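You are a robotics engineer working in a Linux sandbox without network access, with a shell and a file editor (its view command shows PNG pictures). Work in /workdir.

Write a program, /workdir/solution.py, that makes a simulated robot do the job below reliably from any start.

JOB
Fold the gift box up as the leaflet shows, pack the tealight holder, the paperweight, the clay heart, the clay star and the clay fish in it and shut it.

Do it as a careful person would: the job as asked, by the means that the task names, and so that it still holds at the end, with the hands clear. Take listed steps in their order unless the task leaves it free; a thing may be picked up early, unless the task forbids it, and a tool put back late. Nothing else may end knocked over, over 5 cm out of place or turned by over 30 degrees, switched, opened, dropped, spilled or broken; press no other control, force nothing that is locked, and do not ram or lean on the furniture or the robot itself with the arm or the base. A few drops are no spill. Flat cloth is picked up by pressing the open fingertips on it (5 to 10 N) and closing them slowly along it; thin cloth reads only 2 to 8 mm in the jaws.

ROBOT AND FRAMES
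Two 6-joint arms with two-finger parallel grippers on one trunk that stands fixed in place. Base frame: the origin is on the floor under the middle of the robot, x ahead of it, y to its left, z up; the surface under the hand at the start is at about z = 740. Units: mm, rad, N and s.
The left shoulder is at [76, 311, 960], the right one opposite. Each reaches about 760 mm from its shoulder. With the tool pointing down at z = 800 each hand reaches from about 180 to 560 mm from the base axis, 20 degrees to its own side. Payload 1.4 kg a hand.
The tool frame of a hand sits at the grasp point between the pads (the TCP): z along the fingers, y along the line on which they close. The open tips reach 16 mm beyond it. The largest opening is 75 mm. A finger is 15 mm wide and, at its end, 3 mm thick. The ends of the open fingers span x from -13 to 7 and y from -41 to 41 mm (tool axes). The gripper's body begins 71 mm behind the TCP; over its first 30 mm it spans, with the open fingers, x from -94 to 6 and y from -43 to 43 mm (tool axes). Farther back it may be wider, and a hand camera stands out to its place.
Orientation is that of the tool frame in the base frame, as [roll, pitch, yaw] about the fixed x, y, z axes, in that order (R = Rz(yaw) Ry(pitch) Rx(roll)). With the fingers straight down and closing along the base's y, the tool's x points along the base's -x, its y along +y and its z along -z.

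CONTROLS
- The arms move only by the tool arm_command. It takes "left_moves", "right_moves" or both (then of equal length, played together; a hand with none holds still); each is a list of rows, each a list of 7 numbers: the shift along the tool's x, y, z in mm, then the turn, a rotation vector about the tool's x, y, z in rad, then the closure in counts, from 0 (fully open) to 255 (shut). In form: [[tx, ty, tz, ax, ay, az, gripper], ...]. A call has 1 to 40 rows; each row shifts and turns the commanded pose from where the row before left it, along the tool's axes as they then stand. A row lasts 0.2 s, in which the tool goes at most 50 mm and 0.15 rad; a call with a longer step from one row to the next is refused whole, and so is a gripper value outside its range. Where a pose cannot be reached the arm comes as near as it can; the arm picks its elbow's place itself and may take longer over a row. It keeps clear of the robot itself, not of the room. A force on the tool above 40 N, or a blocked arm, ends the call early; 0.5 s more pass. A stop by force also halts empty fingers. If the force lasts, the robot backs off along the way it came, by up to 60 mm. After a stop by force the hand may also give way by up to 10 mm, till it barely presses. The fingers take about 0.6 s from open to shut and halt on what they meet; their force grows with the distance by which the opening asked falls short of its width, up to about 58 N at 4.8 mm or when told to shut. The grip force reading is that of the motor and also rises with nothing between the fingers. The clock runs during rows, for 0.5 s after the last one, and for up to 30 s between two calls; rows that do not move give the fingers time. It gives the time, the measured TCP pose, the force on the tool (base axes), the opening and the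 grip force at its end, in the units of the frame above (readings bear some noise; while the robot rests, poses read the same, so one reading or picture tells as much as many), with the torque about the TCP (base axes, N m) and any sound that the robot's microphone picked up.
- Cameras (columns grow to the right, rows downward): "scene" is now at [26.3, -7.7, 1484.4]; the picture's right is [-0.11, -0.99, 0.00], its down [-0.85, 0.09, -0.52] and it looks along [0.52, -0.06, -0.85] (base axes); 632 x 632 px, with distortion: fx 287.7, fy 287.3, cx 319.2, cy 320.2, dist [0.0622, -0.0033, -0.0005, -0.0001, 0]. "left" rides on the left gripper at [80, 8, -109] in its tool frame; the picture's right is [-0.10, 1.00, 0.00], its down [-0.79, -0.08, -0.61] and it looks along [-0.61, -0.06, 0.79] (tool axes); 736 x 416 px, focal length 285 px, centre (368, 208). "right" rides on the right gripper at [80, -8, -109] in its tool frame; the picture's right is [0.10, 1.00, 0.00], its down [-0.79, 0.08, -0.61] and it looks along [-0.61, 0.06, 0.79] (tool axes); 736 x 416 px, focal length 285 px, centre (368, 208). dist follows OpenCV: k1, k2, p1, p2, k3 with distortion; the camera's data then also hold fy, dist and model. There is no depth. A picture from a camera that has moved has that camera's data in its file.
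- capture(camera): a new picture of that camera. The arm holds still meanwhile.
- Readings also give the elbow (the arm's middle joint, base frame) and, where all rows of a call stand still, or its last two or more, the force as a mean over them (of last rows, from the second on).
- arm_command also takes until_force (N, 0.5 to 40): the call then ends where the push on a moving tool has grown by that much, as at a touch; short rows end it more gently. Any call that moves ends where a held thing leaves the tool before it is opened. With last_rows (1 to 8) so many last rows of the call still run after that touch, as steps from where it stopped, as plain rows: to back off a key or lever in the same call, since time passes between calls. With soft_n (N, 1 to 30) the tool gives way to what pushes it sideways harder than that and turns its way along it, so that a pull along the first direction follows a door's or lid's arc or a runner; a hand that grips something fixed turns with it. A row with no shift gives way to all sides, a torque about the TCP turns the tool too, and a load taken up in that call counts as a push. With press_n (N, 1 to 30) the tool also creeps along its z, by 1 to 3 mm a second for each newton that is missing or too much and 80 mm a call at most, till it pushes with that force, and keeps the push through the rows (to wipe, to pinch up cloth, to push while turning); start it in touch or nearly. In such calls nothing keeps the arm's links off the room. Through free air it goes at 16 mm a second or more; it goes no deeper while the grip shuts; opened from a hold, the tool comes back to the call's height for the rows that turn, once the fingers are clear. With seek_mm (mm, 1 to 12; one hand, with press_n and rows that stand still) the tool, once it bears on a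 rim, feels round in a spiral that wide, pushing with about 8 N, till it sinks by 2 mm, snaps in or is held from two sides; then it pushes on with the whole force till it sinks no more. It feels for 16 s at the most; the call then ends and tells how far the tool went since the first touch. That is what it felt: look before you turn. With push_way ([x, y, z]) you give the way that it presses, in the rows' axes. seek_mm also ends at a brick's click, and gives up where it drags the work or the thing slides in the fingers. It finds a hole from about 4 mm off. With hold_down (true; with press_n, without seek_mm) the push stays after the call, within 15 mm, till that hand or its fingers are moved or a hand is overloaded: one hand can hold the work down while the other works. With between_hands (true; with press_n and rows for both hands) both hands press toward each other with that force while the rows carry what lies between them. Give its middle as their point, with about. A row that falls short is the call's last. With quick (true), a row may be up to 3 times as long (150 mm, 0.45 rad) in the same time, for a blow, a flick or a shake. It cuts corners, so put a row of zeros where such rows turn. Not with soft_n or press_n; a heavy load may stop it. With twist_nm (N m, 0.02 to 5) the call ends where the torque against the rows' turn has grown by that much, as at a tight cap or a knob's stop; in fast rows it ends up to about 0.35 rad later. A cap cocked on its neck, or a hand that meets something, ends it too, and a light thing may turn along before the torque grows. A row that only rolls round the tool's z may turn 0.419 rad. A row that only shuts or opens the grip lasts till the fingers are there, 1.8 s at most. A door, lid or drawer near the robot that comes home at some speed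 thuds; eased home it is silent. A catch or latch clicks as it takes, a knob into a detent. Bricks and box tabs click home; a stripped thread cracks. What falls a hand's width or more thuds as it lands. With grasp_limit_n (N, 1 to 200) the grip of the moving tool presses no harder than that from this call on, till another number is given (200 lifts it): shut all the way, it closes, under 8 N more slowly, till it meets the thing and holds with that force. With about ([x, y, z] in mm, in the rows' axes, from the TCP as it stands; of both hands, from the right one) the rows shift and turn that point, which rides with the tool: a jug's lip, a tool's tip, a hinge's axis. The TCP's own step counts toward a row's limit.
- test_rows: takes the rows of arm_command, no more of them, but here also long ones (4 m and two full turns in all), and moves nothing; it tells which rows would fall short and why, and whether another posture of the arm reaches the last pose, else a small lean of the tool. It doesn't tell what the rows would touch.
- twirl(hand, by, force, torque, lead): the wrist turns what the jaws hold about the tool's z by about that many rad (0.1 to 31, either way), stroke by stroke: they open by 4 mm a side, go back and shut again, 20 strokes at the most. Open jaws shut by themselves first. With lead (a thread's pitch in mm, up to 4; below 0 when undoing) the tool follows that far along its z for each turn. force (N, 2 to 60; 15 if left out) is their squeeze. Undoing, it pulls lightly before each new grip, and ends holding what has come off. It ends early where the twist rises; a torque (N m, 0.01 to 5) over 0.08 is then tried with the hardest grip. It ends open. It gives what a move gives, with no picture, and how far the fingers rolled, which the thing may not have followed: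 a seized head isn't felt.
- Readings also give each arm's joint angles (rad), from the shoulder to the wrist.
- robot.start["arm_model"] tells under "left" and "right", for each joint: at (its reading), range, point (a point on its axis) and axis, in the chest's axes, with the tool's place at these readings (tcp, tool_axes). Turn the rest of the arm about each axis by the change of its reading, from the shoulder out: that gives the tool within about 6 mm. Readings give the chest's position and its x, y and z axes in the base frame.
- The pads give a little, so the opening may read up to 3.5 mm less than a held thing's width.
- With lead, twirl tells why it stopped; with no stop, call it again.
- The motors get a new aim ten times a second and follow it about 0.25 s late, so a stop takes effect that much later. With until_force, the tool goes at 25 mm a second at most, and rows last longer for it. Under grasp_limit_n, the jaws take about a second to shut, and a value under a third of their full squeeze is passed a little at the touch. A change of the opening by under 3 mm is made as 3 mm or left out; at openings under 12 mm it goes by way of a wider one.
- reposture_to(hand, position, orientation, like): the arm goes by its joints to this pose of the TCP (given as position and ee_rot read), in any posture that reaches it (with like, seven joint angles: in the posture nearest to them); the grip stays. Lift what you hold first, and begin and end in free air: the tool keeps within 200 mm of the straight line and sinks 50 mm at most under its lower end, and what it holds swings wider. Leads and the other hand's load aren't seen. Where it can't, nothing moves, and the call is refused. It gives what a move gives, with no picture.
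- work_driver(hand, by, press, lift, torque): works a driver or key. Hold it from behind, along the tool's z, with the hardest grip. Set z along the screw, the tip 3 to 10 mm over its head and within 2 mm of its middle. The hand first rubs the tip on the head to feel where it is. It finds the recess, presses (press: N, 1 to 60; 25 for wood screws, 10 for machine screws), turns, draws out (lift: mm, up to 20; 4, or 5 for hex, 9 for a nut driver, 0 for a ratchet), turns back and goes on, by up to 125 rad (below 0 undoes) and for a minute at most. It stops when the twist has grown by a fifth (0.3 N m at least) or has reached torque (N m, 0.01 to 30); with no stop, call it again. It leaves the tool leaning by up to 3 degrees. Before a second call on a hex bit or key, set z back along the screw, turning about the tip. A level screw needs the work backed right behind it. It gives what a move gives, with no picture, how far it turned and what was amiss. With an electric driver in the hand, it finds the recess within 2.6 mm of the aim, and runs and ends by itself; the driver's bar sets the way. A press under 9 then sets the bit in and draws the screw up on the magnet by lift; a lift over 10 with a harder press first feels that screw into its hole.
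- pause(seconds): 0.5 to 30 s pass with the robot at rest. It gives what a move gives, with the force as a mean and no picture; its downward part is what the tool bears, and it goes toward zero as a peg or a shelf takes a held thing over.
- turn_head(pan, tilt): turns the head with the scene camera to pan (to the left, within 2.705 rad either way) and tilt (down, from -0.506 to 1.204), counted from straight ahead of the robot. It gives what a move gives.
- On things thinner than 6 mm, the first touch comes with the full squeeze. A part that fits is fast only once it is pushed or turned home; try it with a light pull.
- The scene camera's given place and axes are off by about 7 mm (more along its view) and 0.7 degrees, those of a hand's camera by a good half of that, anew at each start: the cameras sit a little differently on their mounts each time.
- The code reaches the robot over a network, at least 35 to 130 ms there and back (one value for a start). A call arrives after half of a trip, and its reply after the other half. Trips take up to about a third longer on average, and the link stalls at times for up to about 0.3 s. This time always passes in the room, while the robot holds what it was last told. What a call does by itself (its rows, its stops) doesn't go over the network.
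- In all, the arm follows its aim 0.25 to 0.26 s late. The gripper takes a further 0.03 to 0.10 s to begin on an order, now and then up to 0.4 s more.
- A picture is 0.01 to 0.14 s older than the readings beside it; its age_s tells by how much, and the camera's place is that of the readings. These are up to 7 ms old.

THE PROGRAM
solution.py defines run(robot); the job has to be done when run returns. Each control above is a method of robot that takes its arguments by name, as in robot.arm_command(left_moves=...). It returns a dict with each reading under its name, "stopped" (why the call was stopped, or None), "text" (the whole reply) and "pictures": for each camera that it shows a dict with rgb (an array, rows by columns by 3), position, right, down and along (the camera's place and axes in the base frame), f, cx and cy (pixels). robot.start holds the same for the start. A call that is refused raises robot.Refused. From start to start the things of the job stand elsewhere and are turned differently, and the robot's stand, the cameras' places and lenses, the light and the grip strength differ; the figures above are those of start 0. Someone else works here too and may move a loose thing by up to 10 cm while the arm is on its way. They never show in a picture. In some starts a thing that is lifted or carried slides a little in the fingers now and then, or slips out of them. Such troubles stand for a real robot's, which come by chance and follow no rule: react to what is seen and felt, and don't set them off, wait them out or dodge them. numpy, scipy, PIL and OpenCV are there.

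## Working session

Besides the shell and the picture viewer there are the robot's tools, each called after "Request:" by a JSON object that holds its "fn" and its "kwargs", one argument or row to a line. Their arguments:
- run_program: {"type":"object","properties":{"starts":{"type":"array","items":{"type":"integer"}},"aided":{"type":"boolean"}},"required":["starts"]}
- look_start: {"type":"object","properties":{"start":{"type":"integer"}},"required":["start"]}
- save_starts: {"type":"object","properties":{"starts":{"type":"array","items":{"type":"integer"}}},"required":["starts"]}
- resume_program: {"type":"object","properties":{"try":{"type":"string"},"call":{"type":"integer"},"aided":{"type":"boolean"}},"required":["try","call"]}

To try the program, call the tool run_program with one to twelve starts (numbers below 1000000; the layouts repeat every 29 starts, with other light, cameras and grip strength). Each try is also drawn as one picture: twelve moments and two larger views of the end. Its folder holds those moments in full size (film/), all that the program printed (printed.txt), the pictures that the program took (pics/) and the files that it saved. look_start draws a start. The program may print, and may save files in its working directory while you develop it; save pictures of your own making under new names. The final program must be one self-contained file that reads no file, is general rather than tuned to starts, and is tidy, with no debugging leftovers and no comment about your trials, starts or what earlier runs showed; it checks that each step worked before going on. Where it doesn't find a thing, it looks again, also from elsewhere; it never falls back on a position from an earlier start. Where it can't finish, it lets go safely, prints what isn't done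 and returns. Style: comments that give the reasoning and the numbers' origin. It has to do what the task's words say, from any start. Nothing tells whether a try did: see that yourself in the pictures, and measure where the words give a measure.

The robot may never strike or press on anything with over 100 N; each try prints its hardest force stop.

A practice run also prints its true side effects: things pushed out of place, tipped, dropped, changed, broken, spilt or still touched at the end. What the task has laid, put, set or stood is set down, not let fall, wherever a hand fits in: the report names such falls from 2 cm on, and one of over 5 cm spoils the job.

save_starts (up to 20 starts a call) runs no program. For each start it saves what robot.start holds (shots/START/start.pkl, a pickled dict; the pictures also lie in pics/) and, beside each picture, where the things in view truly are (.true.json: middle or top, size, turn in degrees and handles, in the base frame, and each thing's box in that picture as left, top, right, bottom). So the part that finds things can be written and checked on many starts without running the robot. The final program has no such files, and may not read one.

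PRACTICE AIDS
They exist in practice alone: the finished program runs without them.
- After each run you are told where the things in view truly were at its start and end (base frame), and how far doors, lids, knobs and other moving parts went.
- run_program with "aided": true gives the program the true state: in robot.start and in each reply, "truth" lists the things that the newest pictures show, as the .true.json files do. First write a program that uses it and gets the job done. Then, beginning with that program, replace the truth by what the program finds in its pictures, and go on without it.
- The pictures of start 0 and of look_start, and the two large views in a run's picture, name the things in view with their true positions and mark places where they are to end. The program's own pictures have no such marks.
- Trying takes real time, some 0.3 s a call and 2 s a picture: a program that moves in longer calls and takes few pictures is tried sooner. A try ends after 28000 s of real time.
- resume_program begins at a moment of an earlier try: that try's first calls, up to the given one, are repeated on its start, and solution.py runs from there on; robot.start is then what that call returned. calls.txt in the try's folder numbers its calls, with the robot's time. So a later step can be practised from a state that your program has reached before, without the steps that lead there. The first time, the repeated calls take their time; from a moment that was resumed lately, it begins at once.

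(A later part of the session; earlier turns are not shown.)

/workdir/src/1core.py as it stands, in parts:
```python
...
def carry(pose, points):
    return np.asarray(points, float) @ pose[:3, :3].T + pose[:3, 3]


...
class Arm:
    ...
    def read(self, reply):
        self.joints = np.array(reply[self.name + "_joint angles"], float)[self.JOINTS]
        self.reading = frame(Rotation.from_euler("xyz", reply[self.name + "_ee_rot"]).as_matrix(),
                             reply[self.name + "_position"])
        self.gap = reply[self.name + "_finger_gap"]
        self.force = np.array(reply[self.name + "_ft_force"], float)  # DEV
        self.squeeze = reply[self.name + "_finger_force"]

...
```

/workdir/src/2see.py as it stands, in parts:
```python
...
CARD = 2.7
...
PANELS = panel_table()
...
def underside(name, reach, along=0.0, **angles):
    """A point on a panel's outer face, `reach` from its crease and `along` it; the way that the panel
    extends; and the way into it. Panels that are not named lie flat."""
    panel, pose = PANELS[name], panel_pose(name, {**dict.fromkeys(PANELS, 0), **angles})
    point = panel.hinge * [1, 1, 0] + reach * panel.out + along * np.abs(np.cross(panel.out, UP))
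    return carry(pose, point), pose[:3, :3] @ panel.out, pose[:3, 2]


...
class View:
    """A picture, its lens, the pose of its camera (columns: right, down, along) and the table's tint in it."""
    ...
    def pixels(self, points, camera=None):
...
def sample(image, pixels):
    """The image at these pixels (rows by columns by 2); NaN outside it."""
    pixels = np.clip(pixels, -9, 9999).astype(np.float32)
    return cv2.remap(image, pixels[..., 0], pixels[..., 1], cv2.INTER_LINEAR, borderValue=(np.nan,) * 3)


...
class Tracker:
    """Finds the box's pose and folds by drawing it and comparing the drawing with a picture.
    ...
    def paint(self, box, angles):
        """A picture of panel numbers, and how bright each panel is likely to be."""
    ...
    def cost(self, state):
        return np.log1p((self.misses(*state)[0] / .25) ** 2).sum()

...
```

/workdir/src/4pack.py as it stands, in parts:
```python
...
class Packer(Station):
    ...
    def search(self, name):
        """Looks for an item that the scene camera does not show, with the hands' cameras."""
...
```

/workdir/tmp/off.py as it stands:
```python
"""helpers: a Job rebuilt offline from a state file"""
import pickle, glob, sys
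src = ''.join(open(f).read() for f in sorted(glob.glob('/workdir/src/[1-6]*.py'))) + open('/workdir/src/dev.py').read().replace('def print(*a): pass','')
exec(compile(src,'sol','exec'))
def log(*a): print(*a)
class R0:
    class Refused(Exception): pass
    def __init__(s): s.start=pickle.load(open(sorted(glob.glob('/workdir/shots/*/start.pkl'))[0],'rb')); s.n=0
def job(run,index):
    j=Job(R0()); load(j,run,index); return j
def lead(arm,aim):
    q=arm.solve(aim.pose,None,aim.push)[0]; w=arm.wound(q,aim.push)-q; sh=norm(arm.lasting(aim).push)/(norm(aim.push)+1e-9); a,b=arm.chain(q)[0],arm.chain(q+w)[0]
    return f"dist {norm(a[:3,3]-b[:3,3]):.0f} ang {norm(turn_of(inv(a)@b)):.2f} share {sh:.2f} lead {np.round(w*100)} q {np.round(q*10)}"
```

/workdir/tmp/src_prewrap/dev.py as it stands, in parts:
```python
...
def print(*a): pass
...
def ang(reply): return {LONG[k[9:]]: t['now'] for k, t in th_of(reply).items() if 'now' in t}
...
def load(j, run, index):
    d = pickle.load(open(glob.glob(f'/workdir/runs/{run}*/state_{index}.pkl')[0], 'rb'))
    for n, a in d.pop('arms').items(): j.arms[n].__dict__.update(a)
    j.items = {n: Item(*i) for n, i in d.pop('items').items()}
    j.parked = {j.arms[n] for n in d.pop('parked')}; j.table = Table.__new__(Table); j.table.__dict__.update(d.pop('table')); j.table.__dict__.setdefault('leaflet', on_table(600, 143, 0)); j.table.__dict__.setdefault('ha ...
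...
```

```bash
cd /workdir; cat src/4pack.py; cat src/6lid.py src/7main.py
```

```text
# ------------------------------------------------------------------ the items

# Places on the box's floor. They keep within 79 mm of the middle across, for the lid's wings,
# and leave a lane at the front for the finger that holds the box down.
SLOTS = {"clay fish": (0, -33), "tealight holder": (-51, -42), "paperweight": (50, -42),
         "clay heart": (-50, 30), "clay star": (50, 30)}
GRIP = 20.0          # N; the items weigh about 1 N


def width_of(item, facing, aside=0):
    """The ends (mm from its middle) of what the pads meet of an item when the tool's x has that azimuth."""
    along, across = (item.footprint @ about("z", facing)[:2, :2]).T
    across = across[np.abs(along - np.clip(aside, along.min(), along.max())) < 9]
    return across.min() - 1, across.max() + 1


def fits(x, y, spare=0):
    """Whether points on the box's floor leave room for the lid's wings and flap, and for the back ears."""
    return np.abs(x).max() < 85 - spare and -78 + spare < y.min() and y.max() < 73 - spare


def item_balls(item):
    return as_balls(item.middle + np.c_[item.footprint[::9], np.full(len(item.footprint[::9]), 13)], 3)


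class Packer(Station):
    def obstacles(self, name=None):
        return np.vstack([self.card_balls(),
                          *(item_balls(item) for other, item in self.items.items() if other != name)])

    def grasps(self, name, arms):
        """Plans to take an item, best first. The jaws hold surest where it is narrowest; the hand leans,
        about the line on which they close, only to reach far."""
        item, plans, obstacles = self.items[name], [], self.obstacles(name)
        ends = {facing: width_of(item, facing) for facing in range(0, 360, 12)}
        narrowest = min(b - a for a, b in ends.values())
        for arm in arms:
            for facing, (a, b) in ends.items():
                for lean in (0, -15, 18, 35, 48) if b - a < min(64, narrowest + 14) else ():
                    axes = about("z", facing) @ stance(0, lean)
                    # The fingers reach 5 mm past the item's middle and keep 3 mm off what it lies on.
                    middle = item.middle + about("z", facing) @ [0, (a + b) / 2, 8.5 + abs(lean) / 16]
                    grasp = Aim(frame(axes, middle - axes @ [0, 0, TIP_Z - 5]), min(OPEN, b - a + 18))
                    joints, miss = arm.solve(grasp.pose)
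                    if miss < .5:
                        balls = arm.balls(joints, grasp.opening)
                        margin = min(self.margin(arm, [grasp, raised(grasp, 50)]), apart(balls, obstacles) + 10)
                        dislike = .8 * max(0, b - a - narrowest - 2) + .2 * abs(lean) + abs(joints[5])
                        plans.append(Plan(margin, min(margin, 18) - dislike, arm, (grasp, b - a)))
        return sorted((plan for plan in plans if plan.margin > 3), key=lambda plan: -plan.score)

    def placing(self, name, plan, place):
        """The best Aim that sets a held item down at a place, turned about the upright; or None."""
        item, arm, (grasp, width), obstacles = self.items[name], plan.arm, plan.parts, self.obstacles(name)
        roll, card, options = arm.solve(grasp.pose)[0][5], self.card_balls(), []
        for degrees in range(0, 360, 10):
            motion = frame(about("z", degrees), place) @ frame(origin=-item.middle)
            aim, body = Aim(motion @ grasp.pose, min(OPEN, width + 9)), item_balls(item)
            body[:, :3] = carry(motion, body[:, :3])
            x, y, _ = carry(inv(self.box), body[:, :3]).T
            # The fish has to lie along the box, as it is longer than its slot is wide.
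            askew = name == "clay fish" and np.ptp(x) > 38
            if apart(body, obstacles) < -3 or self.on_floor(place) and (askew or not fits(x, y, 3)):
                continue
            joints, miss = arm.solve(aim.pose)
            # An item may be brushed, but a back ear that is pushed out would block the back wall.
            hand = arm.balls(joints, aim.opening)
            margin = miss < .5 and min(self.margin(arm, [aim, raised(aim, 60)]),
                                       apart(hand, obstacles) + 8, apart(hand, card))
            if margin > 3:
                options.append((min(margin, 14) - abs(joints[5] - roll) - (name == "clay fish") * np.ptp(x) / 3,
                                degrees, aim))
        return max(options)[2] if options else None

    def slots(self, name):
        """Places in the box: the item's own and, should that be taken, the free ones next to it."""
        others = self.obstacles(name)
        spots = sorted(product(range(-54, 55, 6), range(-42, 43, 6)),
                       key=lambda spot: norm(np.subtract(spot, SLOTS[name])))
        places = [carry(self.box, [*spot, CARD]) for spot in [SLOTS[name]] + spots]
        reach = 13 if name == "clay fish" else np.sqrt(ITEMS[name][1] / np.pi)
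        places = [place for place in places if apart(as_balls([place + 13 * UP], reach), others) > -1]
        return places[:1] + places[4:40:7]

    def free_places(self, name, arm, outline):
        """The best place on the table in easy reach, off the outline and off the other things."""
        others = np.array([item.middle for other, item in self.items.items() if other != name] + [np.zeros(3)])
        places = [np.array([x, y * arm.side, TABLE]) for x in range(270, 560, 15) for y in range(200, 580, 15)]
        places = [place for place in places if self.table.inside(place) > 50 and cdist([place], others).min() > 80
                  and self.table.off_leaflet(as_balls([place], 0)) > 100
                  and cv2.pointPolygonTest(outline, tuple(place[:2]), True) < -75]
        return sorted(places, key=lambda place: norm(place[:2] - [380, 380 * arm.side])
                      + .3 * norm(place - self.items[name].middle))[:1]

    def plan_move(self, name, plans, outline, boxed):
        """One of the grasps and where it leads: into the box if that is asked and can be done, else to a free place."""
        good = [plan for plan in plans[:12] if plan.score > plans[0].score - 8]
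        options = list(product(self.slots(name), good)) if boxed else []
        options += [(place, plan) for plan in plans[:14:2] for place in self.free_places(name, plan.arm, outline)]
        for place, plan in options:
            aim = self.placing(name, plan, place)
            if aim:
                return plan, aim
        raise Trouble(f"there is no way to move the {name}")

    def rake_plans(self, name, past, aside):
        """Plans to hook an item by its far upper edge, `past` that edge and `aside` of its middle.
        A shut hand on its side can lean farther than an open one, and so reaches farther."""
        item, obstacles = self.items[name], self.obstacles(name)
        arm = self.left if item.middle[1] > 0 else self.right
        outward = np.degrees(np.arctan2(*(item.middle - arm.points[0])[1::-1]))
        for swing, facing, lean in product((0, -20, 20), (90, 270), (50, 56, 62, 66)):
            way = about("z", outward + swing)
            axes, back = way @ stance(facing, -lean), -way[:, 0]
            edge = -width_of(item, outward + swing + 90, aside)[0]
            hook = item.middle + way @ [edge + past, aside, ITEMS[name][0] - 6]
            aims = [Aim(frame(axes, hook + far * back - axes @ TIP), 0) for far in (0, 30, 60, 95)]
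            pull = [pushing(aims[0], -1.5 * UP)] + [pushing(aim, 2 * back - 1.5 * UP) for aim in aims[1:]]
            plan = self.rate(arm, [[raised(aims[0], 40), aims[0]], pull], lean / 5 + abs(swing) / 5)
            if plan.margin > 2:
                room = apart(as_balls([item.middle + 13 * UP + far * back for far in (40, 60, 85)], 25), obstacles)
                yield plan._replace(score=plan.score + min(0, room, apart(self.swept(arm, aims), obstacles)))

    def rake(self, name):
        """Draws an item nearer that is too far away to be grasped. At the very end of the reach, a corner will do;
        from so far the pictures show an item some mm too large."""
        for past, asides in product((15, 9, 4, 0, -4), ((0,), (-10, 10), (-18, 18))):
            plans = [plan for aside in asides for plan in self.rake_plans(name, past, aside)]
            if plans:
                break
        else:
            raise Trouble(f"the {name} is out of reach")
        _, _, arm, (near, pull) = max(plans, key=lambda plan: plan.score)
        log("  rake", name, self.items[name].middle, past, asides, carry(near[1].pose, TIP), near[0].pose[:3, 2])  # DEV
        self.travel(arm, near[0])
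        # The stretched arm is slow to arrive.
        self.move(arm, near[:1] * 8 + near[1:] * 5 + pull, 7)
        note(self, "raked", arm, pull[-1])  # DEV
        self.let_go(arm)

    def shift(self, name, outline, boxed=False):
        """Takes an item into the box, or off the outline. The hand's camera checks it from just above."""
        plans = self.grasps(name, self.arms.values())
        self.tries[name] += 1
        # A far item is drawn nearer if its grasp has little room, or has not worked twice.
        far = min(norm((self.items[name].middle - arm.points[0])[:2]) for arm in self.arms.values()) > 580
        if far and (not plans or plans[0].margin < 8 or self.tries[name] % 3 == 0):
            return self.rake(name)
        plan, place = self.plan_move(name, plans, outline, boxed)
        arm = plan.arm
        for attempt in range(5):
            hover = raised(plan.parts[0], 45)._replace(opening=OPEN)
            self.travel(arm, hover)
            before = self.items[name].middle
            item = self.find(self.view(arm), name, before)
            if item is None:
                raise Trouble(f"the {name} is no longer where it was")
            self.items[name] = item
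            plan, place = self.plan_move(name, self.grasps(name, [arm]), outline, boxed)
            log("  item", name, arm.name, item.middle, (item.middle - before), round(len(item.footprint) * 2.25 / ITEMS[name][1], 2), round(plan.parts[1]), round(plan.margin), plan.parts[0].pose[:3, 2], true_item(self, name))  # DEV
            way = inv(hover.pose) @ raised(plan.parts[0], 45).pose
            if norm(way[:3, 3]) < 15 and norm(turn_of(way)) < .5 or attempt > 1 and norm(item.middle - before) < 4:
                break
        grasp, width = plan.parts
        self.travel(arm, raised(grasp, 45))
        self.move(arm, [raised(grasp, 22), grasp], 9)
        self.play({arm: [grasp._replace(opening=0)] * 5}, grasp_limit_n=GRIP)
        log("  held", arm.gap, arm.squeeze, arm.miss(grasp))  # DEV
        # The fingers may sink into the star's notches, which are 31 mm apart.
        if not (27 if name == "clay star" else width - 14) < arm.gap < min(width + 14, grasp.opening - 2):
            self.move(arm, [grasp] * 4 + [raised(grasp, 45)], 12)
            raise Trouble(f"the jaws did not get the {name}")
        try:
            self.move(arm, raised(grasp, 30)._replace(opening=0), 10, carrying=True)
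            for _ in range(3):
                self.bring(arm, place)
                if not (boxed and self.box_moved()):
                    break
                self.travel(arm, Aim(self.rest(arm), 0), loaded=True)
                self.parked.add(arm)
                self.look()
                self.items[name] = item
                place = self.plan_move(name, [plan], self.outline(self.box), boxed)[1]
            self.set_down(arm, name, place)
        except Trouble:
            # An item that is still held goes back to where it was, so that it does not fall.
            if arm.opening == 0 and arm.gap > 10:
                self.bring(arm, grasp)
                self.set_down(arm, name, grasp)
            raise

    def bring(self, arm, place):
        self.travel(arm, raised(place, 62 if self.on_floor(place.pose[:3, 3]) else 30)._replace(opening=0), loaded=True)
        if arm.gap < 10:
            raise Trouble("the item has slipped out of the jaws")

    def set_down(self, arm, name, place):
        """A light push makes sure that the item stands before the jaws open. A hand that ends too high
        has come down on a neighbour, and tries again where there is more room."""
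        obstacles, ways = self.obstacles(name), [3.5 * about("z", degrees)[:, 0] for degrees in range(0, 360, 30)]
        for retries in (3, 2, 1, 0):
            down = pushing(place._replace(opening=0), -2 * UP)
            self.move(arm, [raised(down, 24), down], 8, carrying=True)
            log("  down", arm.gap, arm.miss(place))  # DEV
            if arm.miss(place)[2] > -9 or not retries:
                break
            balls = np.vstack([self.swept(arm, [place]), as_balls([carry(place.pose, TIP)], arm.gap / 2)])
            way = max(ways, key=lambda way: apart(balls + [*way, 0], obstacles))
            place = Aim(frame(origin=way) @ place.pose, place.opening)
        place = place._replace(opening=min(OPEN, arm.gap + 11))
        self.move(arm, [place] * 5 + [raised(place, 25), raised(place, 60)], 12)

    def search(self, name):
        """Looks for an item that the scene camera does not show, with the hands' cameras."""
        for arm in (self.right, self.left):
            for x, y in ((330, 440), (450, 420), (480, 200), (330, 180), (400, 0)):
                aim = Aim(frame(stance(180, -15), [x, y * arm.side, TABLE + 170]), OPEN)
                if self.margin(arm, [aim]) > 3:
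                    self.travel(arm, aim)
                    item = self.find(self.view(arm), name)
                    if item:
                        self.items[name] = item
                        return
            self.park(arm)
        raise Trouble(f"the {name} is not in sight")

    def outline(self, *poses):
        """The part of the table that the blank covers at these poses."""
        return cv2.convexHull(np.vstack([carry(pose, rims(self.angles))[:, :2] for pose in poses]).astype(np.float32))

    def clear_table(self, *poses):
        """Moves the items away that lie within a finger's room of the blank at these poses."""
        for _ in range(9):
            outline = self.outline(self.box, *poses)
            near = [name for name, item in self.items.items()
                    if cv2.pointPolygonTest(outline, tuple(item.middle[:2]), True) > -52
                    and not self.on_floor(item.middle)]
            if not near:
                return
            self.attempt(lambda: self.shift(near[0], outline))
        raise Trouble("the items could not be got out of the way")

    def attempt(self, action, guesses=({},)):
        """Does something and looks at what came of it."""
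        self.safely(action)
        self.safely(self.park)
        self.regain()
        self.look(guesses)

    def packed(self, name):
        return name in self.items and fits(*carry(inv(self.box), item_balls(self.items[name])[:, :3]).T[:2])

    def pack(self, name):
        def action():
            if name not in self.items:
                self.search(name)
            if not self.packed(name):
                self.shift(name, self.outline(self.box), boxed=True)

        for _ in range(9):
            if self.packed(name):
                return
            self.attempt(action)
        # One that lies a little near a wall and cannot be taken again is left for the lid to nudge.
        if not (name in self.items and self.on_floor(self.items[name].middle)):
            raise Trouble(f"the {name} is not in the box")

    def check_packing(self):
        """Packing one item may have shoved another out at the open back."""
        for name in ITEMS:
            if name in self.items and not self.on_floor(self.items[name].middle):
                self.pack(name)


# -------------------------------------------------------------------- the lid

class Job(Folder):
    def touch(self, axes, place, force=(0, 0, 0), opening=0.0):
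        """The Aim that has the point between the fingertips at a place."""
        return pushing(Aim(self.box @ frame(axes, place - axes @ TIP), opening), self.box[:3, :3] @ force)

    def lid_push(self, first, last):
        """Aims that come from behind and push the lid on; the angles are those of back wall and lid together."""
        axes, lid = stance(180, -15, -40), min(self.angles["lid"], first)

        def aim(total, off=0):
            back = min(total - lid, 90)
            if total < 58:
                # The lid still overhangs, so its end rides on the finger's side.
                point, _, inward = underside("lid", LID, back=back, lid=total - back)
                point, reach = point + 24 * axes[:, 2] - 6 * axes[:, 1], LID
            else:
                # The fingertip moves toward the crease to leave the lid's end to the other hand.
                reach = np.interp(total, [95, 125], [140, 100])
                point, _, inward = underside("lid", reach, back=back, lid=total - back)
                point = point - 1.5 * inward
            return self.touch(axes, point - off * FRONT, (off == 0) * MOMENT / reach * inward)

        totals = np.linspace(first, last, int((last - first) / 9) + 2)
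        return [aim(first, 60), aim(first, 25)], [aim(total) for total in totals]

    def wall_hold(self):
        """The left hand's Aims above and on the front wall's top, where it holds the box down clear of the items."""
        axes, top = stance(180, 0, 45), np.array([0, 80.5, 54])
        return [self.touch(axes, top + 12 * UP), self.touch(axes, top, -14 * UP)]

    def back_plans(self):
        """The jaws take the flap flat and hoist the lid by it; then the fingertips can push from behind."""
        def aim(back, flap, opening, off=0):
            point, onward, inward = underside("flap", 20, back=back, flap=flap)
            axes = about("x", 90 - back - max(flap, 60)) @ stance(180, -25)
            return self.touch(axes, point + CARD / 2 * inward + off * onward, opening=opening)

        rest = self.angles["flap"]
        take = [aim(0, rest, 50, 45), aim(0, rest, 50), aim(0, rest, 25)] + [aim(0, 60, 0)] * 4
        hoist = [aim(back, 60, 0) for back in np.linspace(6, 50, 8)]
        drop = [aim(24, 60, 0), aim(24, 60, 50), aim(24, 60, 50), aim(24, 60, 50, 45)]
        near, push = self.lid_push(max(17, self.angles["back"] + self.angles["lid"]), 108)
        leave = [Aim(aim.pose, 0) for aim in sum(self.lid_push(55, 108), [])[::-1]]
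        plan = self.rate(self.right, [near] * int(self.angles["back"] > 12) + [take, hoist, drop, near, push, leave])
        # Once the lid is up, the box cannot be slid any more; so there has to be room to shut it, too.
        yield plan._replace(margin=min(plan.margin, self.rate(self.right, self.lid_push(108, 140)).margin,
                                       self.choose(self.tuck_plans)[0]))

    def raise_back(self, _):
        arm, holder, (*_, take, hoist, drop, near, push, leave) = self.begin(self.back_plans)
        above, hold = self.wall_hold()
        self.travel(holder, above)
        self.press(holder, hold)
        if self.angles["back"] <= 12:
            self.move(arm, take[1:], 12, grasp_limit_n=30)
            self.move(arm, hoist, 12)
            self.wait(3)
            self.move(arm, drop, 14)
            self.angles.update(back=14, lid=4)
            self.travel(arm, near[0])
        self.move(arm, near[1:], 14)
        self.move(arm, push, 10)
        self.wait(3)
        note(self, "pushed", arm, push[-1])  # DEV
        self.move(arm, leave, 20)
        self.angles.update(back=42, lid=6)
        self.let_go(holder)

    def straddle(self, lean, lid, flap, off=0.0):
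        """The Aim that has one fingertip on the flap, with the push that both creases take, and the
        other just over the lid, so that the lid cannot slip up and away. The first fingertip starts
        near the flap's edge, for it slides toward the crease as the flap bends; its pad gives by 2 mm."""
        reach = np.interp(flap, [55, 90], [35, 27])
        upper, _, down = underside("lid", LID - 20, back=90, lid=lid)
        lower, onward, inward = underside("flap", reach, back=90, lid=lid, flap=flap)
        upper, lower = upper - np.interp(flap, [50, 90], [9, 4]) * down, lower + 2 * inward
        axes = stance(180, 0, np.degrees(np.arctan2(upper[2] - lower[2], lower[1] - upper[1]))) @ about("y", lean)
        push = MOMENT / reach * np.clip((flap - 45) / 70, 0, 1)
        drag = (.7 * MOMENT - push * (reach + LID * np.cos(np.radians(flap)))) / (LID * np.sin(np.radians(flap)))
        return self.put(axes, lower - off * axes[:, 2], norm(lower - upper),
                        FRONT, (off == 0) * (push * inward + drag * onward))

    def tuck_plans(self):
        """The left hand's part in shutting the lid. The flap's edge comes level with the front wall when the lid
        is at 74 degrees, and clears it when bent by 97. It is bent a little farther only, to keep the spring
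        that holds the lid shut."""
        flap, bend = np.clip(self.angles["flap"], 40, 70), 106
        # High up, the hand reaches far only with its wrist leaning toward the robot.
        for lean in (0, -12, -24):
            hold, hover = self.wall_hold(), self.straddle(lean, 49, flap, 25)
            rise = [self.touch(stance(180, 0, 45), [0, 125, 74]),
                    self.touch(stance(180, lean, 25), [0, 140, 174], opening=hover.opening), hover]
            meet = [self.straddle(lean, 49, flap), self.straddle(lean, 57, flap + 8)]
            tuck = [self.straddle(lean, lid, angle) for lid, angle in (
                (61, max(64, flap + 14)), (63, 79), (65, 90), (67, bend - 3),
                (70, bend), (73, bend), (76, bend), (79, bend - 2))]

            def flush(lid, lean_y):
                """The hand turns about its fingertip on the lid until the other one clears the front wall."""
                point = underside("lid", LID - 20, back=90, lid=lid)[0]
                return self.put(stance(180, 0, lean_y) @ about("y", lean), point, tuck[-1].opening, -FRONT, -3 * UP)

            home = [flush(*row) for row in ((80, 45), (80, 20), (81, -8), (86, -8), (90, -8))]
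            yield self.rate(self.left, [hold, rise[:2], rise[2:], meet, tuck, home], abs(lean) / 3)

    def shut_lid(self):
        """The right hand pushes the lid over while the left holds the front wall. The left then takes the lid
        over by its flap, and the right backs the box up while the flap is bent in behind the front wall."""
        left, right = self.left, self.right
        hold, rise, hover, meet, tuck, home = self.choose(self.tuck_plans)[1][0].parts
        near, push = self.lid_push(max(50, self.angles["back"] + self.angles["lid"]), 140)
        self.travel_together({left: hold[0], right: near[0]})
        self.check_box()
        self.press(left, hold[1])
        self.move(right, near[1:], 14)
        self.move(right, push, 10)
        note(self, "pushed", right, push[-1])  # DEV
        self.move(left, [raised(hold[1], 5)] + rise + hover, 16)
        self.move(left, meet, 7)
        note(self, "met", left, meet[-1])  # DEV
        planned, behind, wall = self.box, stance(180, -15, -40), np.array([0, -90, 47.])
        backing = self.touch(behind, wall)
        way = [self.touch(behind, np.array(place)) for place in ([0, -60, 135.], [0, -115, 90.], wall - 25 * FRONT)]
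        self.move(right, way + [pushing(backing, 1.5 * self.box[:3, 1])], 14)

        def backed(aim, step):
            """The right hand meets the left one's push, and tells where the box has got to."""
            push = max(1, -aim.push[:3] @ self.box[:3, 1])
            self.play({left: self.track(left, aim, step),
                       right: self.track(right, pushing(backing, push * self.box[:3, 1]), step)})
            self.box = self.box @ frame(origin=(carry(inv(self.box) @ right.pose, TIP)[1] - wall[1]) * FRONT)

        def followed(aim, inward=0):
            return aim._replace(pose=self.box @ frame(origin=-inward * FRONT) @ inv(planned) @ aim.pose)

        extra, inward = np.zeros(3), 0
        for aim in tuck:
            while True:
                backed(pushing(followed(aim, inward), extra), 4)
                extra = np.clip(left.make_up(extra, followed(aim, inward), 20, np.diag([0, 1, 1])),
                                [0, -6, -2], [0, 3, 2])
                note(self, "tuck", left, followed(aim, inward), extra)  # DEV
                if left.miss(aim)[2] > -5:
                    break
                # The hand does not sink: the flap's edge stands on the front wall, and is pushed on until it drops in.
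                inward += 1.5
                if inward > 15:
                    raise Trouble("the flap does not go in")
        backed(followed(home[0]), 6)
        note(self, "home", left, followed(home[0]))  # DEV
        self.move(left, [followed(aim) for aim in home[1:-1]], 5)
        note(self, "home", left, followed(home[-2]))  # DEV
        self.press_home(followed(home[-1]))
        self.move(right, self.touch(behind, wall + [0, -25, 20]), 10)
        self.let_go(left)

    def press_home(self, flush):
        """The wings and the flap rub, so the push grows until the lid is level with the walls."""
        for force in (0, 2, 4, 6, 8, 11):
            self.move(self.left, [pushing(flush, -force * UP)] * 3, 5)
            note(self, "home", self.left, flush)  # DEV
            if self.left.miss(flush)[2] > -1:
                break
        self.wait(3)
        self.angles.update(back=88, lid=92, flap=88)

    def press_lid(self):
        flush = self.choose(self.tuck_plans)[1][0].parts[-1][-1]
        self.travel(self.left, raised(flush, 60))
        self.check_box()
        self.move(self.left, Aim(flush.pose), 6)
        self.press_home(flush)
        self.let_go(self.left)

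    def shut(self):
        def total():
            return self.angles["back"] + self.angles["lid"]

        def action(_):
            if total() > 160:
                self.press_lid()
            elif self.angles["lid"] < 40:
                self.shut_lid()
            else:
                raise Trouble("the lid has sprung open")

        def level(_):
            return self.angles["back"] > 80 and total() > 177.5 and self.misfit < .015

        stages = ((0, 0), (14, 4), (28, 5), (40, 7), (6, 32), (48, 20),
                  (48, 34), (48, 52), (70, 55), (85, 65), (88, 78))
        ajar = [{"back": back, "lid": lid, "flap": flap} for back, lid in stages for flap in (20, 55)]
        self.achieve("fold the back wall up", lambda _: self.angles["back"] > 25, self.raise_back, ajar[:12])
        self.achieve("shut the lid", level, action, ajar[6:] + [{"back": 88, "lid": 92, "flap": 88}])

    def steps(self):
        """The leaflet's steps in their order. Its last two bring the lid over the box and shut it,
        so the items go in before them."""
        steps = [("find the blank", self.survey)]
        steps += [(f"find the {arm.name} arm's errors", partial(self.calibrate, arm)) for arm in self.arms.values()]
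        steps += [("look at the blank", self.look), ("slide the blank into reach", self.centre)]
        steps += [(f"fold the {name} up", partial(self.fold_up, name, 150, 76)) for name in ("near side", "far side")]
        steps += [(f"fold the {side} {end} ear in", partial(self.fold_ear, f"{side} {end} ear"))
                  for end in ("front", "back") for side in ("near", "far")]
        steps += [("roll the front wall", self.fold_front)]
        # The wings lean in, so that they find their way; the flap stays springy, so that it holds the lid shut.
        steps += [(f"fold the {name} up", partial(self.fold_up, name, angle, enough))
                  for name, angle, enough in (("far wing", 158, 88), ("near wing", 158, 86), ("flap", 95, 35))]
        steps += [(f"pack the {name}", partial(self.pack, name)) for name in ITEMS]
        return steps + [("check the packing", self.check_packing), ("shut the box", self.shut)]


def run(robot):
    job = Job(robot)
    steps = job.steps()
    for index, (name, step) in enumerate(steps):
        try:
            step()
        except Exception as trouble:      # whatever the cause, the hands have to let go
            job.retreat()
            print(f"Gave up: {trouble}. Not done: " + "; ".join(name for name, _ in steps[index:]) + ".")
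            return
    print("The box is folded, packed and shut.")
```

```bash
cd /workdir; cat > tmp/w1.py <<'E'
exec(open('tmp/off.py').read())
import sys
def case(run, idx):
    j=job(run, idx+1)
    L=pickle.load(open(f'runs/{run}/log.pkl','rb'))
    t=float(re.search(rf'== {idx+1} .*call \d+, (\d+) s', open(f'runs/{run}/out.txt').read())[1])
    sc=[r for c,s,r in L if c=='scene' and r['time']<=t+1]
    return j, sc[-1]
if __name__=='__main__':
  ims=[]
  for run in ('088_start368','088_start363'):
    j,r=case(run,13)
    pic=r['pictures']['scene']; v=View(pic,j.scene_camera,j.casts['scene'])
    T=Tracker(v,j.box,j.table.backdrop)
    print(run, ang(r)['near wing'], [(a,round(T.cost((j.box,{**j.angles,'near wing':a})))) for a in range(40,111,5)])
    c=v.pixels(carry(j.box,[-92,-235,0])).astype(int)
    w=np.s_[c[1]-35:c[1]+35,c[0]-60:c[0]+60]
    a=pic['rgb'][w].copy(); b=a.copy(); b[~j.table.backdrop[w]]//=3
    ims.append(np.hstack([cv2.resize(x,None,fx=6,fy=6,interpolation=cv2.INTER_CUBIC) for x in (a,b)]))
  cv2.imwrite('tmp/w1.png',np.vstack(ims)[...,::-1])
E
python tmp/w1.py
```

```text
Traceback (most recent call last):
  File "/workdir/tmp/w1.py", line 12, in <module>
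    j,r=case(run,13)
        ~~~~^^^^^^^^
  File "/workdir/tmp/w1.py", line 7, in case
    sc=[r for c,s,r in L if c=='scene' and r['time']<=t+1]
                                           ~^^^^^^^^
KeyError: 'time'
```

View /workdir/tmp/w1.png

```text
The path /workdir/tmp/w1.png does not exist. Please provide a valid path.
```

```bash
cd /workdir; grep -n "def picture" -A14 src/1core.py; python - <<'E'
import pickle
L=pickle.load(open('/workdir/runs/088_start368/log.pkl','rb'))
print(len(L), L[-1][2].keys(), L[-1][1].keys())
E
```

```text
368:    def picture(self, camera):
369-        """A hand swings on after a move, more than the readings show; its picture is taken once it is still."""
370-        for _ in range(6) if camera in self.arms else ():
371-            before = self.arms[camera].reading
372-            self.wait(.5)
373-            if norm((self.arms[camera].reading - before)[:3, 3]) < 1:
374-                break
375-        reply = self.robot.capture(camera=camera)
376-        keep(self, camera, reply)  # DEV
377-        return reply["pictures"][camera]
101 dict_keys(['stopped', 'text', 'taken', 'truth', 'pictures']) dict_keys(['box', 'angles', 'cam', 'state'])
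```

```bash
cd /workdir; cat > tmp/w1.py <<'E'
exec(open('tmp/off.py').read())
import sys
def case(run, idx):
    j=job(run, idx+1)
    L=pickle.load(open(f'runs/{run}/log.pkl','rb'))
    t=float(re.search(rf'== {idx+1} .*call \d+, (\d+) s', open(f'runs/{run}/out.txt').read())[1])
    sc=[r for c,s,r in L if c=='scene' and s['angles']['flap']==0 and ang(r).get('flap',0)<1]
    sc=[r for c,s,r in L if c=='scene' and s['angles']!=j.angles and ang(r).get('flap',0)<2]
    return j, sc[-1]
if __name__=='__main__':
  ims=[]
  for run in ('088_start368','088_start363'):
    j,r=case(run,13)
    pic=r['pictures']['scene']; v=View(pic,j.scene_camera,j.casts['scene'])
    T=Tracker(v,j.box,j.table.backdrop)
    print(run, r['taken'], ang(r)['near wing'], [(a,round(T.cost((j.box,{**j.angles,'near wing':a})))) for a in range(40,111,5)])
    c=v.pixels(carry(j.box,[-92,-235,0])).astype(int)
    w=np.s_[c[1]-35:c[1]+35,c[0]-60:c[0]+60]
    a=pic['rgb'][w].copy(); b=a.copy(); b[~j.table.backdrop[w]]//=3
    ims.append(np.hstack([cv2.resize(x,None,fx=6,fy=6,interpolation=cv2.INTER_CUBIC) for x in (a,b)]))
  cv2.imwrite('tmp/w1.png',np.vstack(ims)[...,::-1])
E
python tmp/w1.py
```

```text
Traceback (most recent call last):
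  File "/workdir/tmp/w1.py", line 16, in <module>
    print(run, r['taken'], ang(r)['near wing'], [(a,round(T.cost((j.box,{**j.angles,'near wing':a})))) for a in range(40,111,5)])
                           ~~~~~~^^^^^^^^^^^^^
KeyError: 'near wing'
```

View /workdir/tmp/w1.png

```text
The path /workdir/tmp/w1.png does not exist. Please provide a valid path.
```

```bash
cd /workdir; python - <<'E'
import pickle
L=pickle.load(open('/workdir/runs/088_start368/log.pkl','rb'))
print(L[-1][2]['taken'], L[-1][2]['text'][:300])
E
```

```text
 taken
```

```bash
cd /workdir; cat > tmp/w1.py <<'E'
exec(open('tmp/off.py').read())
import sys
def case(run, idx):
    j=job(run, idx+1)
    L=pickle.load(open(f'runs/{run}/log.pkl','rb'))
    k=next(i for i,(c,s,r) in enumerate(L) if s['angles']==j.angles)
    return j, L[k-1][2]
if __name__=='__main__':
  ims=[]
  for run in ('088_start368','088_start363'):
    j,r=case(run,13)
    pic=r['pictures']['scene']; v=View(pic,j.scene_camera,j.casts['scene'])
    T=Tracker(v,j.box,j.table.backdrop)
    print(run, ang(r).get('near wing'), [(a,round(T.cost((j.box,{**j.angles,'near wing':a})))) for a in range(40,111,5)])
    c=v.pixels(carry(j.box,[-92,-235,0])).astype(int)
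    w=np.s_[c[1]-35:c[1]+35,c[0]-60:c[0]+60]
    a=pic['rgb'][w].copy(); b=a.copy(); b[~j.table.backdrop[w]]//=3
    ims.append(np.hstack([cv2.resize(x,None,fx=6,fy=6,interpolation=cv2.INTER_CUBIC) for x in (a,b)]))
  cv2.imwrite('tmp/w1.png',np.vstack(ims)[...,::-1])
E
python tmp/w1.py
```

```text
088_start368 68.2 [(40, 1253), (45, 1251), (50, 1248), (55, 1245), (60, 1242), (65, 1237), (70, 1236), (75, 1246), (80, 1254), (85, 1257), (90, 1252), (95, 1241), (100, 1230), (105, 1229), (110, 1231)]
088_start363 88.9 [(40, 2522), (45, 2513), (50, 2503), (55, 2492), (60, 2481), (65, 2457), (70, 2413), (75, 2237), (80, 2072), (85, 1953), (90, 1948), (95, 2030), (100, 2096), (105, 2154), (110, 2191)]
```

View /workdir/tmp/w1.png

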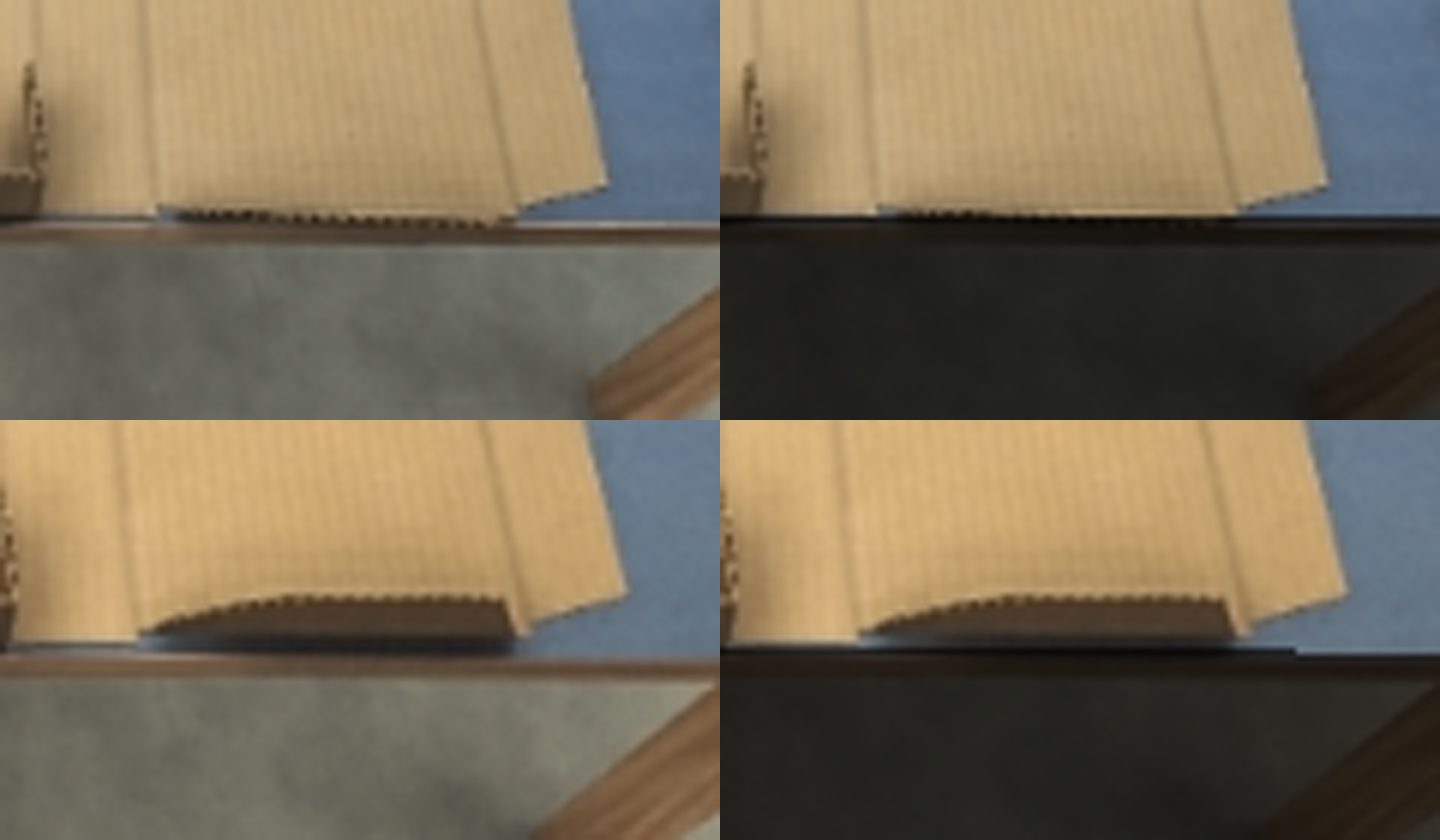

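```bash
cd /workdir; cat > tmp/w2.py <<'E'
import glob,re,collections
rows=collections.defaultdict(list)
for d in sorted(glob.glob('/workdir/runs/08[1-8]*')):
    try: L=open(d+'/out.txt').read().split('\n')
    except OSError: continue
    last=None
    for l in L:
        m=re.match(r'== (\d+)',l)
        if m: step=int(m[1])
        m=re.match(r'    follow (\d+) gain ([\d.]+) miss \[(.*?)\]',l)
        if m: last=(int(m[1]),[float(x) for x in m[3].split()])
        m=re.search(r' look .* (\w+)=(-?\d+)\((-?[\d.]+)\)',l)
        if m and last:
            rows[step].append((last[0],round((last[1][0]**2+last[1][2]**2)**.5),int(m[2]),float(m[3]),d[-12:])); last=None
for s,r in rows.items():
    print(s,len(r),'left-count',collections.Counter(x[0] for x in r).most_common())
    print('   true range',min(x[3] for x in r),max(x[3] for x in r),'seen-true',sorted(round(x[2]-x[3]) for x in r)[::max(1,len(r)//8)], max(x[2]-x[3] for x in r))
    print('   ',[x for x in r if x[0]>2 or x[1]>6][:14])
E
python tmp/w2.py
```

```text
7 35 left-count [(3, 19), (2, 11), (4, 3), (1, 1), (5, 1)]
   true range 2.0 86.4 seen-true [-1, 14, 14, 14, 14, 15, 15, 15, 16] 18.0
    [(3, 1, 101, 85.9, '084_start320'), (3, 2, 100, 86.0, '084_start325'), (3, 3, 99, 86.1, '084_start327'), (3, 1, 100, 86.2, '084_start328'), (3, 2, 102, 86.4, '084_start333'), (4, 4, 101, 86.0, '084_start334'), (3, 2, 101, 85.8, '084_start336'), (4, 3, 100, 86.1, '085_start323'), (4, 1, 100, 86.0, '085_start334'), (3, 1, 100, 85.8, '085_start338'), (3, 2, 101, 85.7, '085_start342'), (3, 1, 101, 85.9, '085_start343'), (3, 1, 101, 85.9, '085_start344'), (3, 0, 100, 86.0, '085_start363')]
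12 36 left-count [(0, 29), (1, 7)]
   true range 90.8 98.7 seen-true [-2, -1, -1, 0, 0, 0, 0, 1, 1] 2.0
    []
13 51 left-count [(1, 27), (0, 11), (37, 5), (2, 3), (13, 1), (11, 1), (4, 1), (3, 1), (9, 1)]
   true range 8.9 97.2 seen-true [-4, -4, -3, -2, -2, -2, -1, -1, 2] 22.799999999999997
    [(37, 3, 16, 14.8, '084_start321'), (0, 10, 10, 8.9, '084_start325'), (1, 8, 90, 91.9, '084_start325'), (1, 14, 89, 91.3, '084_start326'), (37, 1, 30, 17.6, '084_start328'), (0, 7, 90, 93.5, '084_start330'), (37, 3, 13, 14.1, '084_start332'), (13, 14, 58, 59.5, '084_start332'), (1, 8, 85, 87.5, '084_start333'), (0, 15, 92, 93.0, '084_start334'), (37, 3, 18, 16.4, '084_start337'), (1, 7, 86, 88.2, '085_start322'), (37, 2, 16, 14.8, '085_start344'), (11, 14, 64, 63.1, '085_start363')]
14 36 left-count [(0, 23), (1, 13)]
   true range 48.9 59.5 seen-true [-2, 0, 0, 1, 1, 2, 2, 2, 3] 3.299999999999997
    []
9 1 left-count [(3, 1)]
   true range 94.6 94.6 seen-true [-1] -0.5999999999999943
    [(3, 1, 94, 94.6, '088_start348')]
```

```bash
cd /workdir; cat > tmp/w3.py <<'E'
exec(open('tmp/w1.py').read().split("if __name__")[0])
i=list(PANELS).index('near wing')+1; k=list(PANELS).index('lid')+1
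for d in sorted(glob.glob('runs/088*')+glob.glob('runs/085*')):
    run=os.path.basename(d); out=[]
    for idx in (12,13):
        try: j,r=case(run,idx)
        except Exception as e: out.append('--'); continue
        pic=r['pictures']['scene']; v=View(pic,j.scene_camera,j.casts['scene'])
        T=Tracker(v,j.box,j.table.backdrop)
        A={**j.angles,'near wing':92 if idx==12 else j.angles['near wing']}
        lab,likely=T.paint(j.box,A)
        on=np.kron(T.known,np.ones((3,3),bool))
        m=cv2.erode((lab==i).astype(np.uint8),np.ones((5,5)))>0
        p=carry(j.box,[underside('near wing',20,**{'near wing':A['near wing']})[0],[-55,-235,CARD]])
        g=sample(v.rgb,v.pixels(p)[None])[0].mean(1)
        out.append(f"true {ang(r).get('near wing')} likely {likely[i]:.2f} all {T.fine[(lab==i)&on].mean():.2f} core {T.fine[m&on].mean():.2f} lid {T.fine[(lab==k)&on].mean():.2f} ratio {g[0]/g[1]:.2f}")
    print(run[-3:],' | '.join(out))
E
python tmp/w3.py 2>&1 | grep -v Warn
```

```text
  out.append(f"true {ang(r).get('near wing')} likely {likely[i]:.2f} all {T.fine[(lab==i)&on].mean():.2f} core {T.fine[m&on].mean():.2f} lid {T.fine[(lab==k)&on].mean():.2f} ratio {g[0]/g[1]:.2f}")
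  ret = ret.dtype.type(ret / rcount)
322 true 0.3 likely 0.61 all 0.95 core 0.95 lid 0.97 ratio 1.00 | true 94.2 likely 0.61 all 0.38 core 0.37 lid 0.95 ratio 0.35
323 true 0.1 likely 0.61 all nan core nan lid 0.97 ratio 1.00 | true 89.6 likely 0.58 all 0.47 core 0.47 lid 0.96 ratio 0.37
334 true 0.2 likely 0.61 all 0.96 core 0.96 lid 0.98 ratio 1.00 | true 91.3 likely 0.60 all 0.52 core 0.50 lid 0.97 ratio 0.41
338 true 0.4 likely 0.61 all 0.96 core 0.96 lid 0.98 ratio 0.99 | true 91.1 likely 0.59 all 0.49 core 0.48 lid 0.97 ratio 0.37
339 true 0.2 likely 0.61 all 0.95 core 0.95 lid 0.98 ratio 0.98 | true 93.5 likely 0.62 all 0.52 core 0.50 lid 0.97 ratio 0.38
340 true 0.3 likely 0.61 all 0.96 core 0.96 lid 0.97 ratio 1.00 | true 90.5 likely 0.59 all 0.41 core 0.40 lid 0.96 ratio 0.35
342 true 0.3 likely 0.61 all 0.96 core 0.97 lid 0.98 ratio 1.00 | true 89.7 likely 0.58 all 0.41 core 0.39 lid 0.97 ratio 0.35
343 true 0.3 likely 0.61 all 0.95 core 0.95 lid 0.97 ratio 0.98 | true 97.2 likely 0.63 all 0.39 core 0.37 lid 0.96 ratio 0.38
344 true 0.2 likely 0.61 all 0.96 core 0.97 lid 0.98 ratio 1.01 | true 97.2 likely 0.62 all 0.42 core 0.41 lid 0.96 ratio 0.34
345 true 0.3 likely 0.61 all 0.95 core 0.95 lid 0.97 ratio 1.00 | true 94.0 likely 0.61 all 0.34 core 0.32 lid 0.96 ratio 0.32
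347 true 0.3 likely 0.61 all 0.94 core 0.95 lid 0.96 ratio 0.99 | true 91.9 likely 0.60 all 0.36 core 0.34 lid 0.95 ratio 0.34
363 true 0.4 likely 0.61 all 0.96 core 0.96 lid 0.98 ratio 1.01 | true 95.7 likely 0.63 all 0.45 core 0.44 lid 0.97 ratio 0.40
348 true 0.4 likely 0.61 all 0.96 core 0.96 lid 0.98 ratio 1.01 | true 95.3 likely 0.63 all 0.51 core 0.50 lid 0.97 ratio 0.42
352 true 0.0 likely 0.61 all nan core nan lid 0.96 ratio 1.00 | true 93.0 likely 0.61 all 0.50 core 0.49 lid 0.96 ratio 0.49
353 true 0.3 likely 0.61 all 0.96 core 0.96 lid 0.97 ratio 1.02 | true 95.1 likely 0.61 all 0.37 core 0.36 lid 0.96 ratio 0.35
358 true 0.4 likely 0.61 all 0.96 core 0.96 lid 0.98 ratio 1.00 | true 93.2 likely 0.62 all 0.52 core 0.49 lid 0.96 ratio 0.39
360 true 0.3 likely 0.61 all 0.96 core 0.97 lid 0.98 ratio 1.01 | true 87.6 likely 0.57 all 0.47 core 0.46 lid 0.97 ratio 0.38
363 true 0.5 likely 0.61 all 0.96 core 0.96 lid 0.98 ratio 0.99 | true 88.9 likely 0.59 all 0.49 core 0.46 lid 0.97 ratio 0.39
364 true 0.2 likely 0.61 all 0.97 core 0.97 lid 0.98 ratio 0.99 | true 94.3 likely 0.61 all 0.43 core 0.43 lid 0.97 ratio 0.38
367 true 0.3 likely 0.61 all 0.96 core 0.97 lid 0.98 ratio 1.00 | true 89.7 likely 0.57 all 0.43 core 0.41 lid 0.97 ratio 0.35
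368 true 0.3 likely 0.61 all 0.97 core 0.97 lid 0.98 ratio 1.00 | true 68.2 likely 0.60 all 0.86 core 0.87 lid 0.98 ratio 0.89
370 true 0.3 likely 0.61 all 0.97 core 0.97 lid 0.98 ratio 1.00 | true 91.2 likely 0.59 all 0.39 core 0.37 lid 0.96 ratio 0.36
375 true 0.0 likely 0.61 all nan core nan lid 0.98 ratio 0.98 | true 89.9 likely 0.59 all 0.56 core 0.55 lid 0.97 ratio 0.49
392 true 0.4 likely 0.61 all 0.96 core 0.96 lid 0.98 ratio 1.00 | true 94.5 likely 0.62 all 0.53 core 0.52 lid 0.97 ratio 0.43
```

```bash
cd /workdir; for d in runs/08[1458]_start*; do s=${d##*start}; l=$((s % 29)); case $l in 4|14|27|20|23|1|26) echo "$d L$l $(awk '/^== 13/,/^== 14/' $d/out.txt | grep -o 'nw=[-0-9]*([-0-9.]*)\|box \[[ 0-9.]*' | tr '\n' ' ')";; esac; done
```

```text
runs/084_start320 L1 box [369.8  14.5 nw=13(12.8) box [369.9  14.6 nw=89(93.3) 
runs/084_start333 L14 box [433.2  40.5 box [433.2  40.5 nw=26(11.1) box [433.4  40.5 nw=85(87.5) box [433.1  40.6 nw=90(93.5) 
runs/085_start323 L4 box [438.1  32.4 box [438.1  32.4 nw=17(14.2) box [438.1  32.6 nw=86(89.6) 
runs/085_start339 L20 box [388.6   6.6 nw=40(13.1) box [388.4   6.6 nw=92(93.5) 
runs/085_start342 L23 box [383.5  10.1 nw=15(13.1) box [383.6  10.  nw=87(89.7) 
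runs/085_start345 L26 box [378.4  12.9 nw=9(8.1) box [378.5  13.  nw=14(12.4) box [378.6  13.  nw=91(94.0) 
runs/088_start352 L4 box [450.7  39.9 box [442.8  43.3 box [443.1  43.3 nw=17(14.2) box [443.   43.4 nw=82(83.2) box [443.2  43.5 nw=91(93.0) 
runs/088_start368 L20 box [380.7   7.3 nw=40(13.2) box [380.7   7.2 nw=91(68.2) 
runs/088_start375 L27 box [433.4  39.7 box [433.1  39.6 nw=17(13.3) box [433.1  39.5 nw=88(89.9) 
```

```bash
cd /workdir; cat > tmp/w4.py <<'E'
exec(open('tmp/w1.py').read().split("if __name__")[0])
ims=[]
for run in ('088_start368','088_start352','088_start375','084_start333'):
    j,r=case(run,12)
    L=pickle.load(open(f'runs/{run}/log.pkl','rb'))
    row=[]
    for rr in (L[0][2],r):
        pic=rr['pictures']['scene']; v=View(pic,j.scene_camera,j.casts['scene'])
        w=np.s_[330:480,130:560]
        a=pic['rgb'][w].copy(); b=a.copy(); b[v.card[w]]=(255,255,0); b[~j.table.backdrop[w]]//=2
        row+= [a,b]
    ims.append(np.hstack(row))
cv2.imwrite('tmp/w1.png',np.vstack(ims)[...,::-1])
E
python tmp/w4.py
```

```text
(no output)
```

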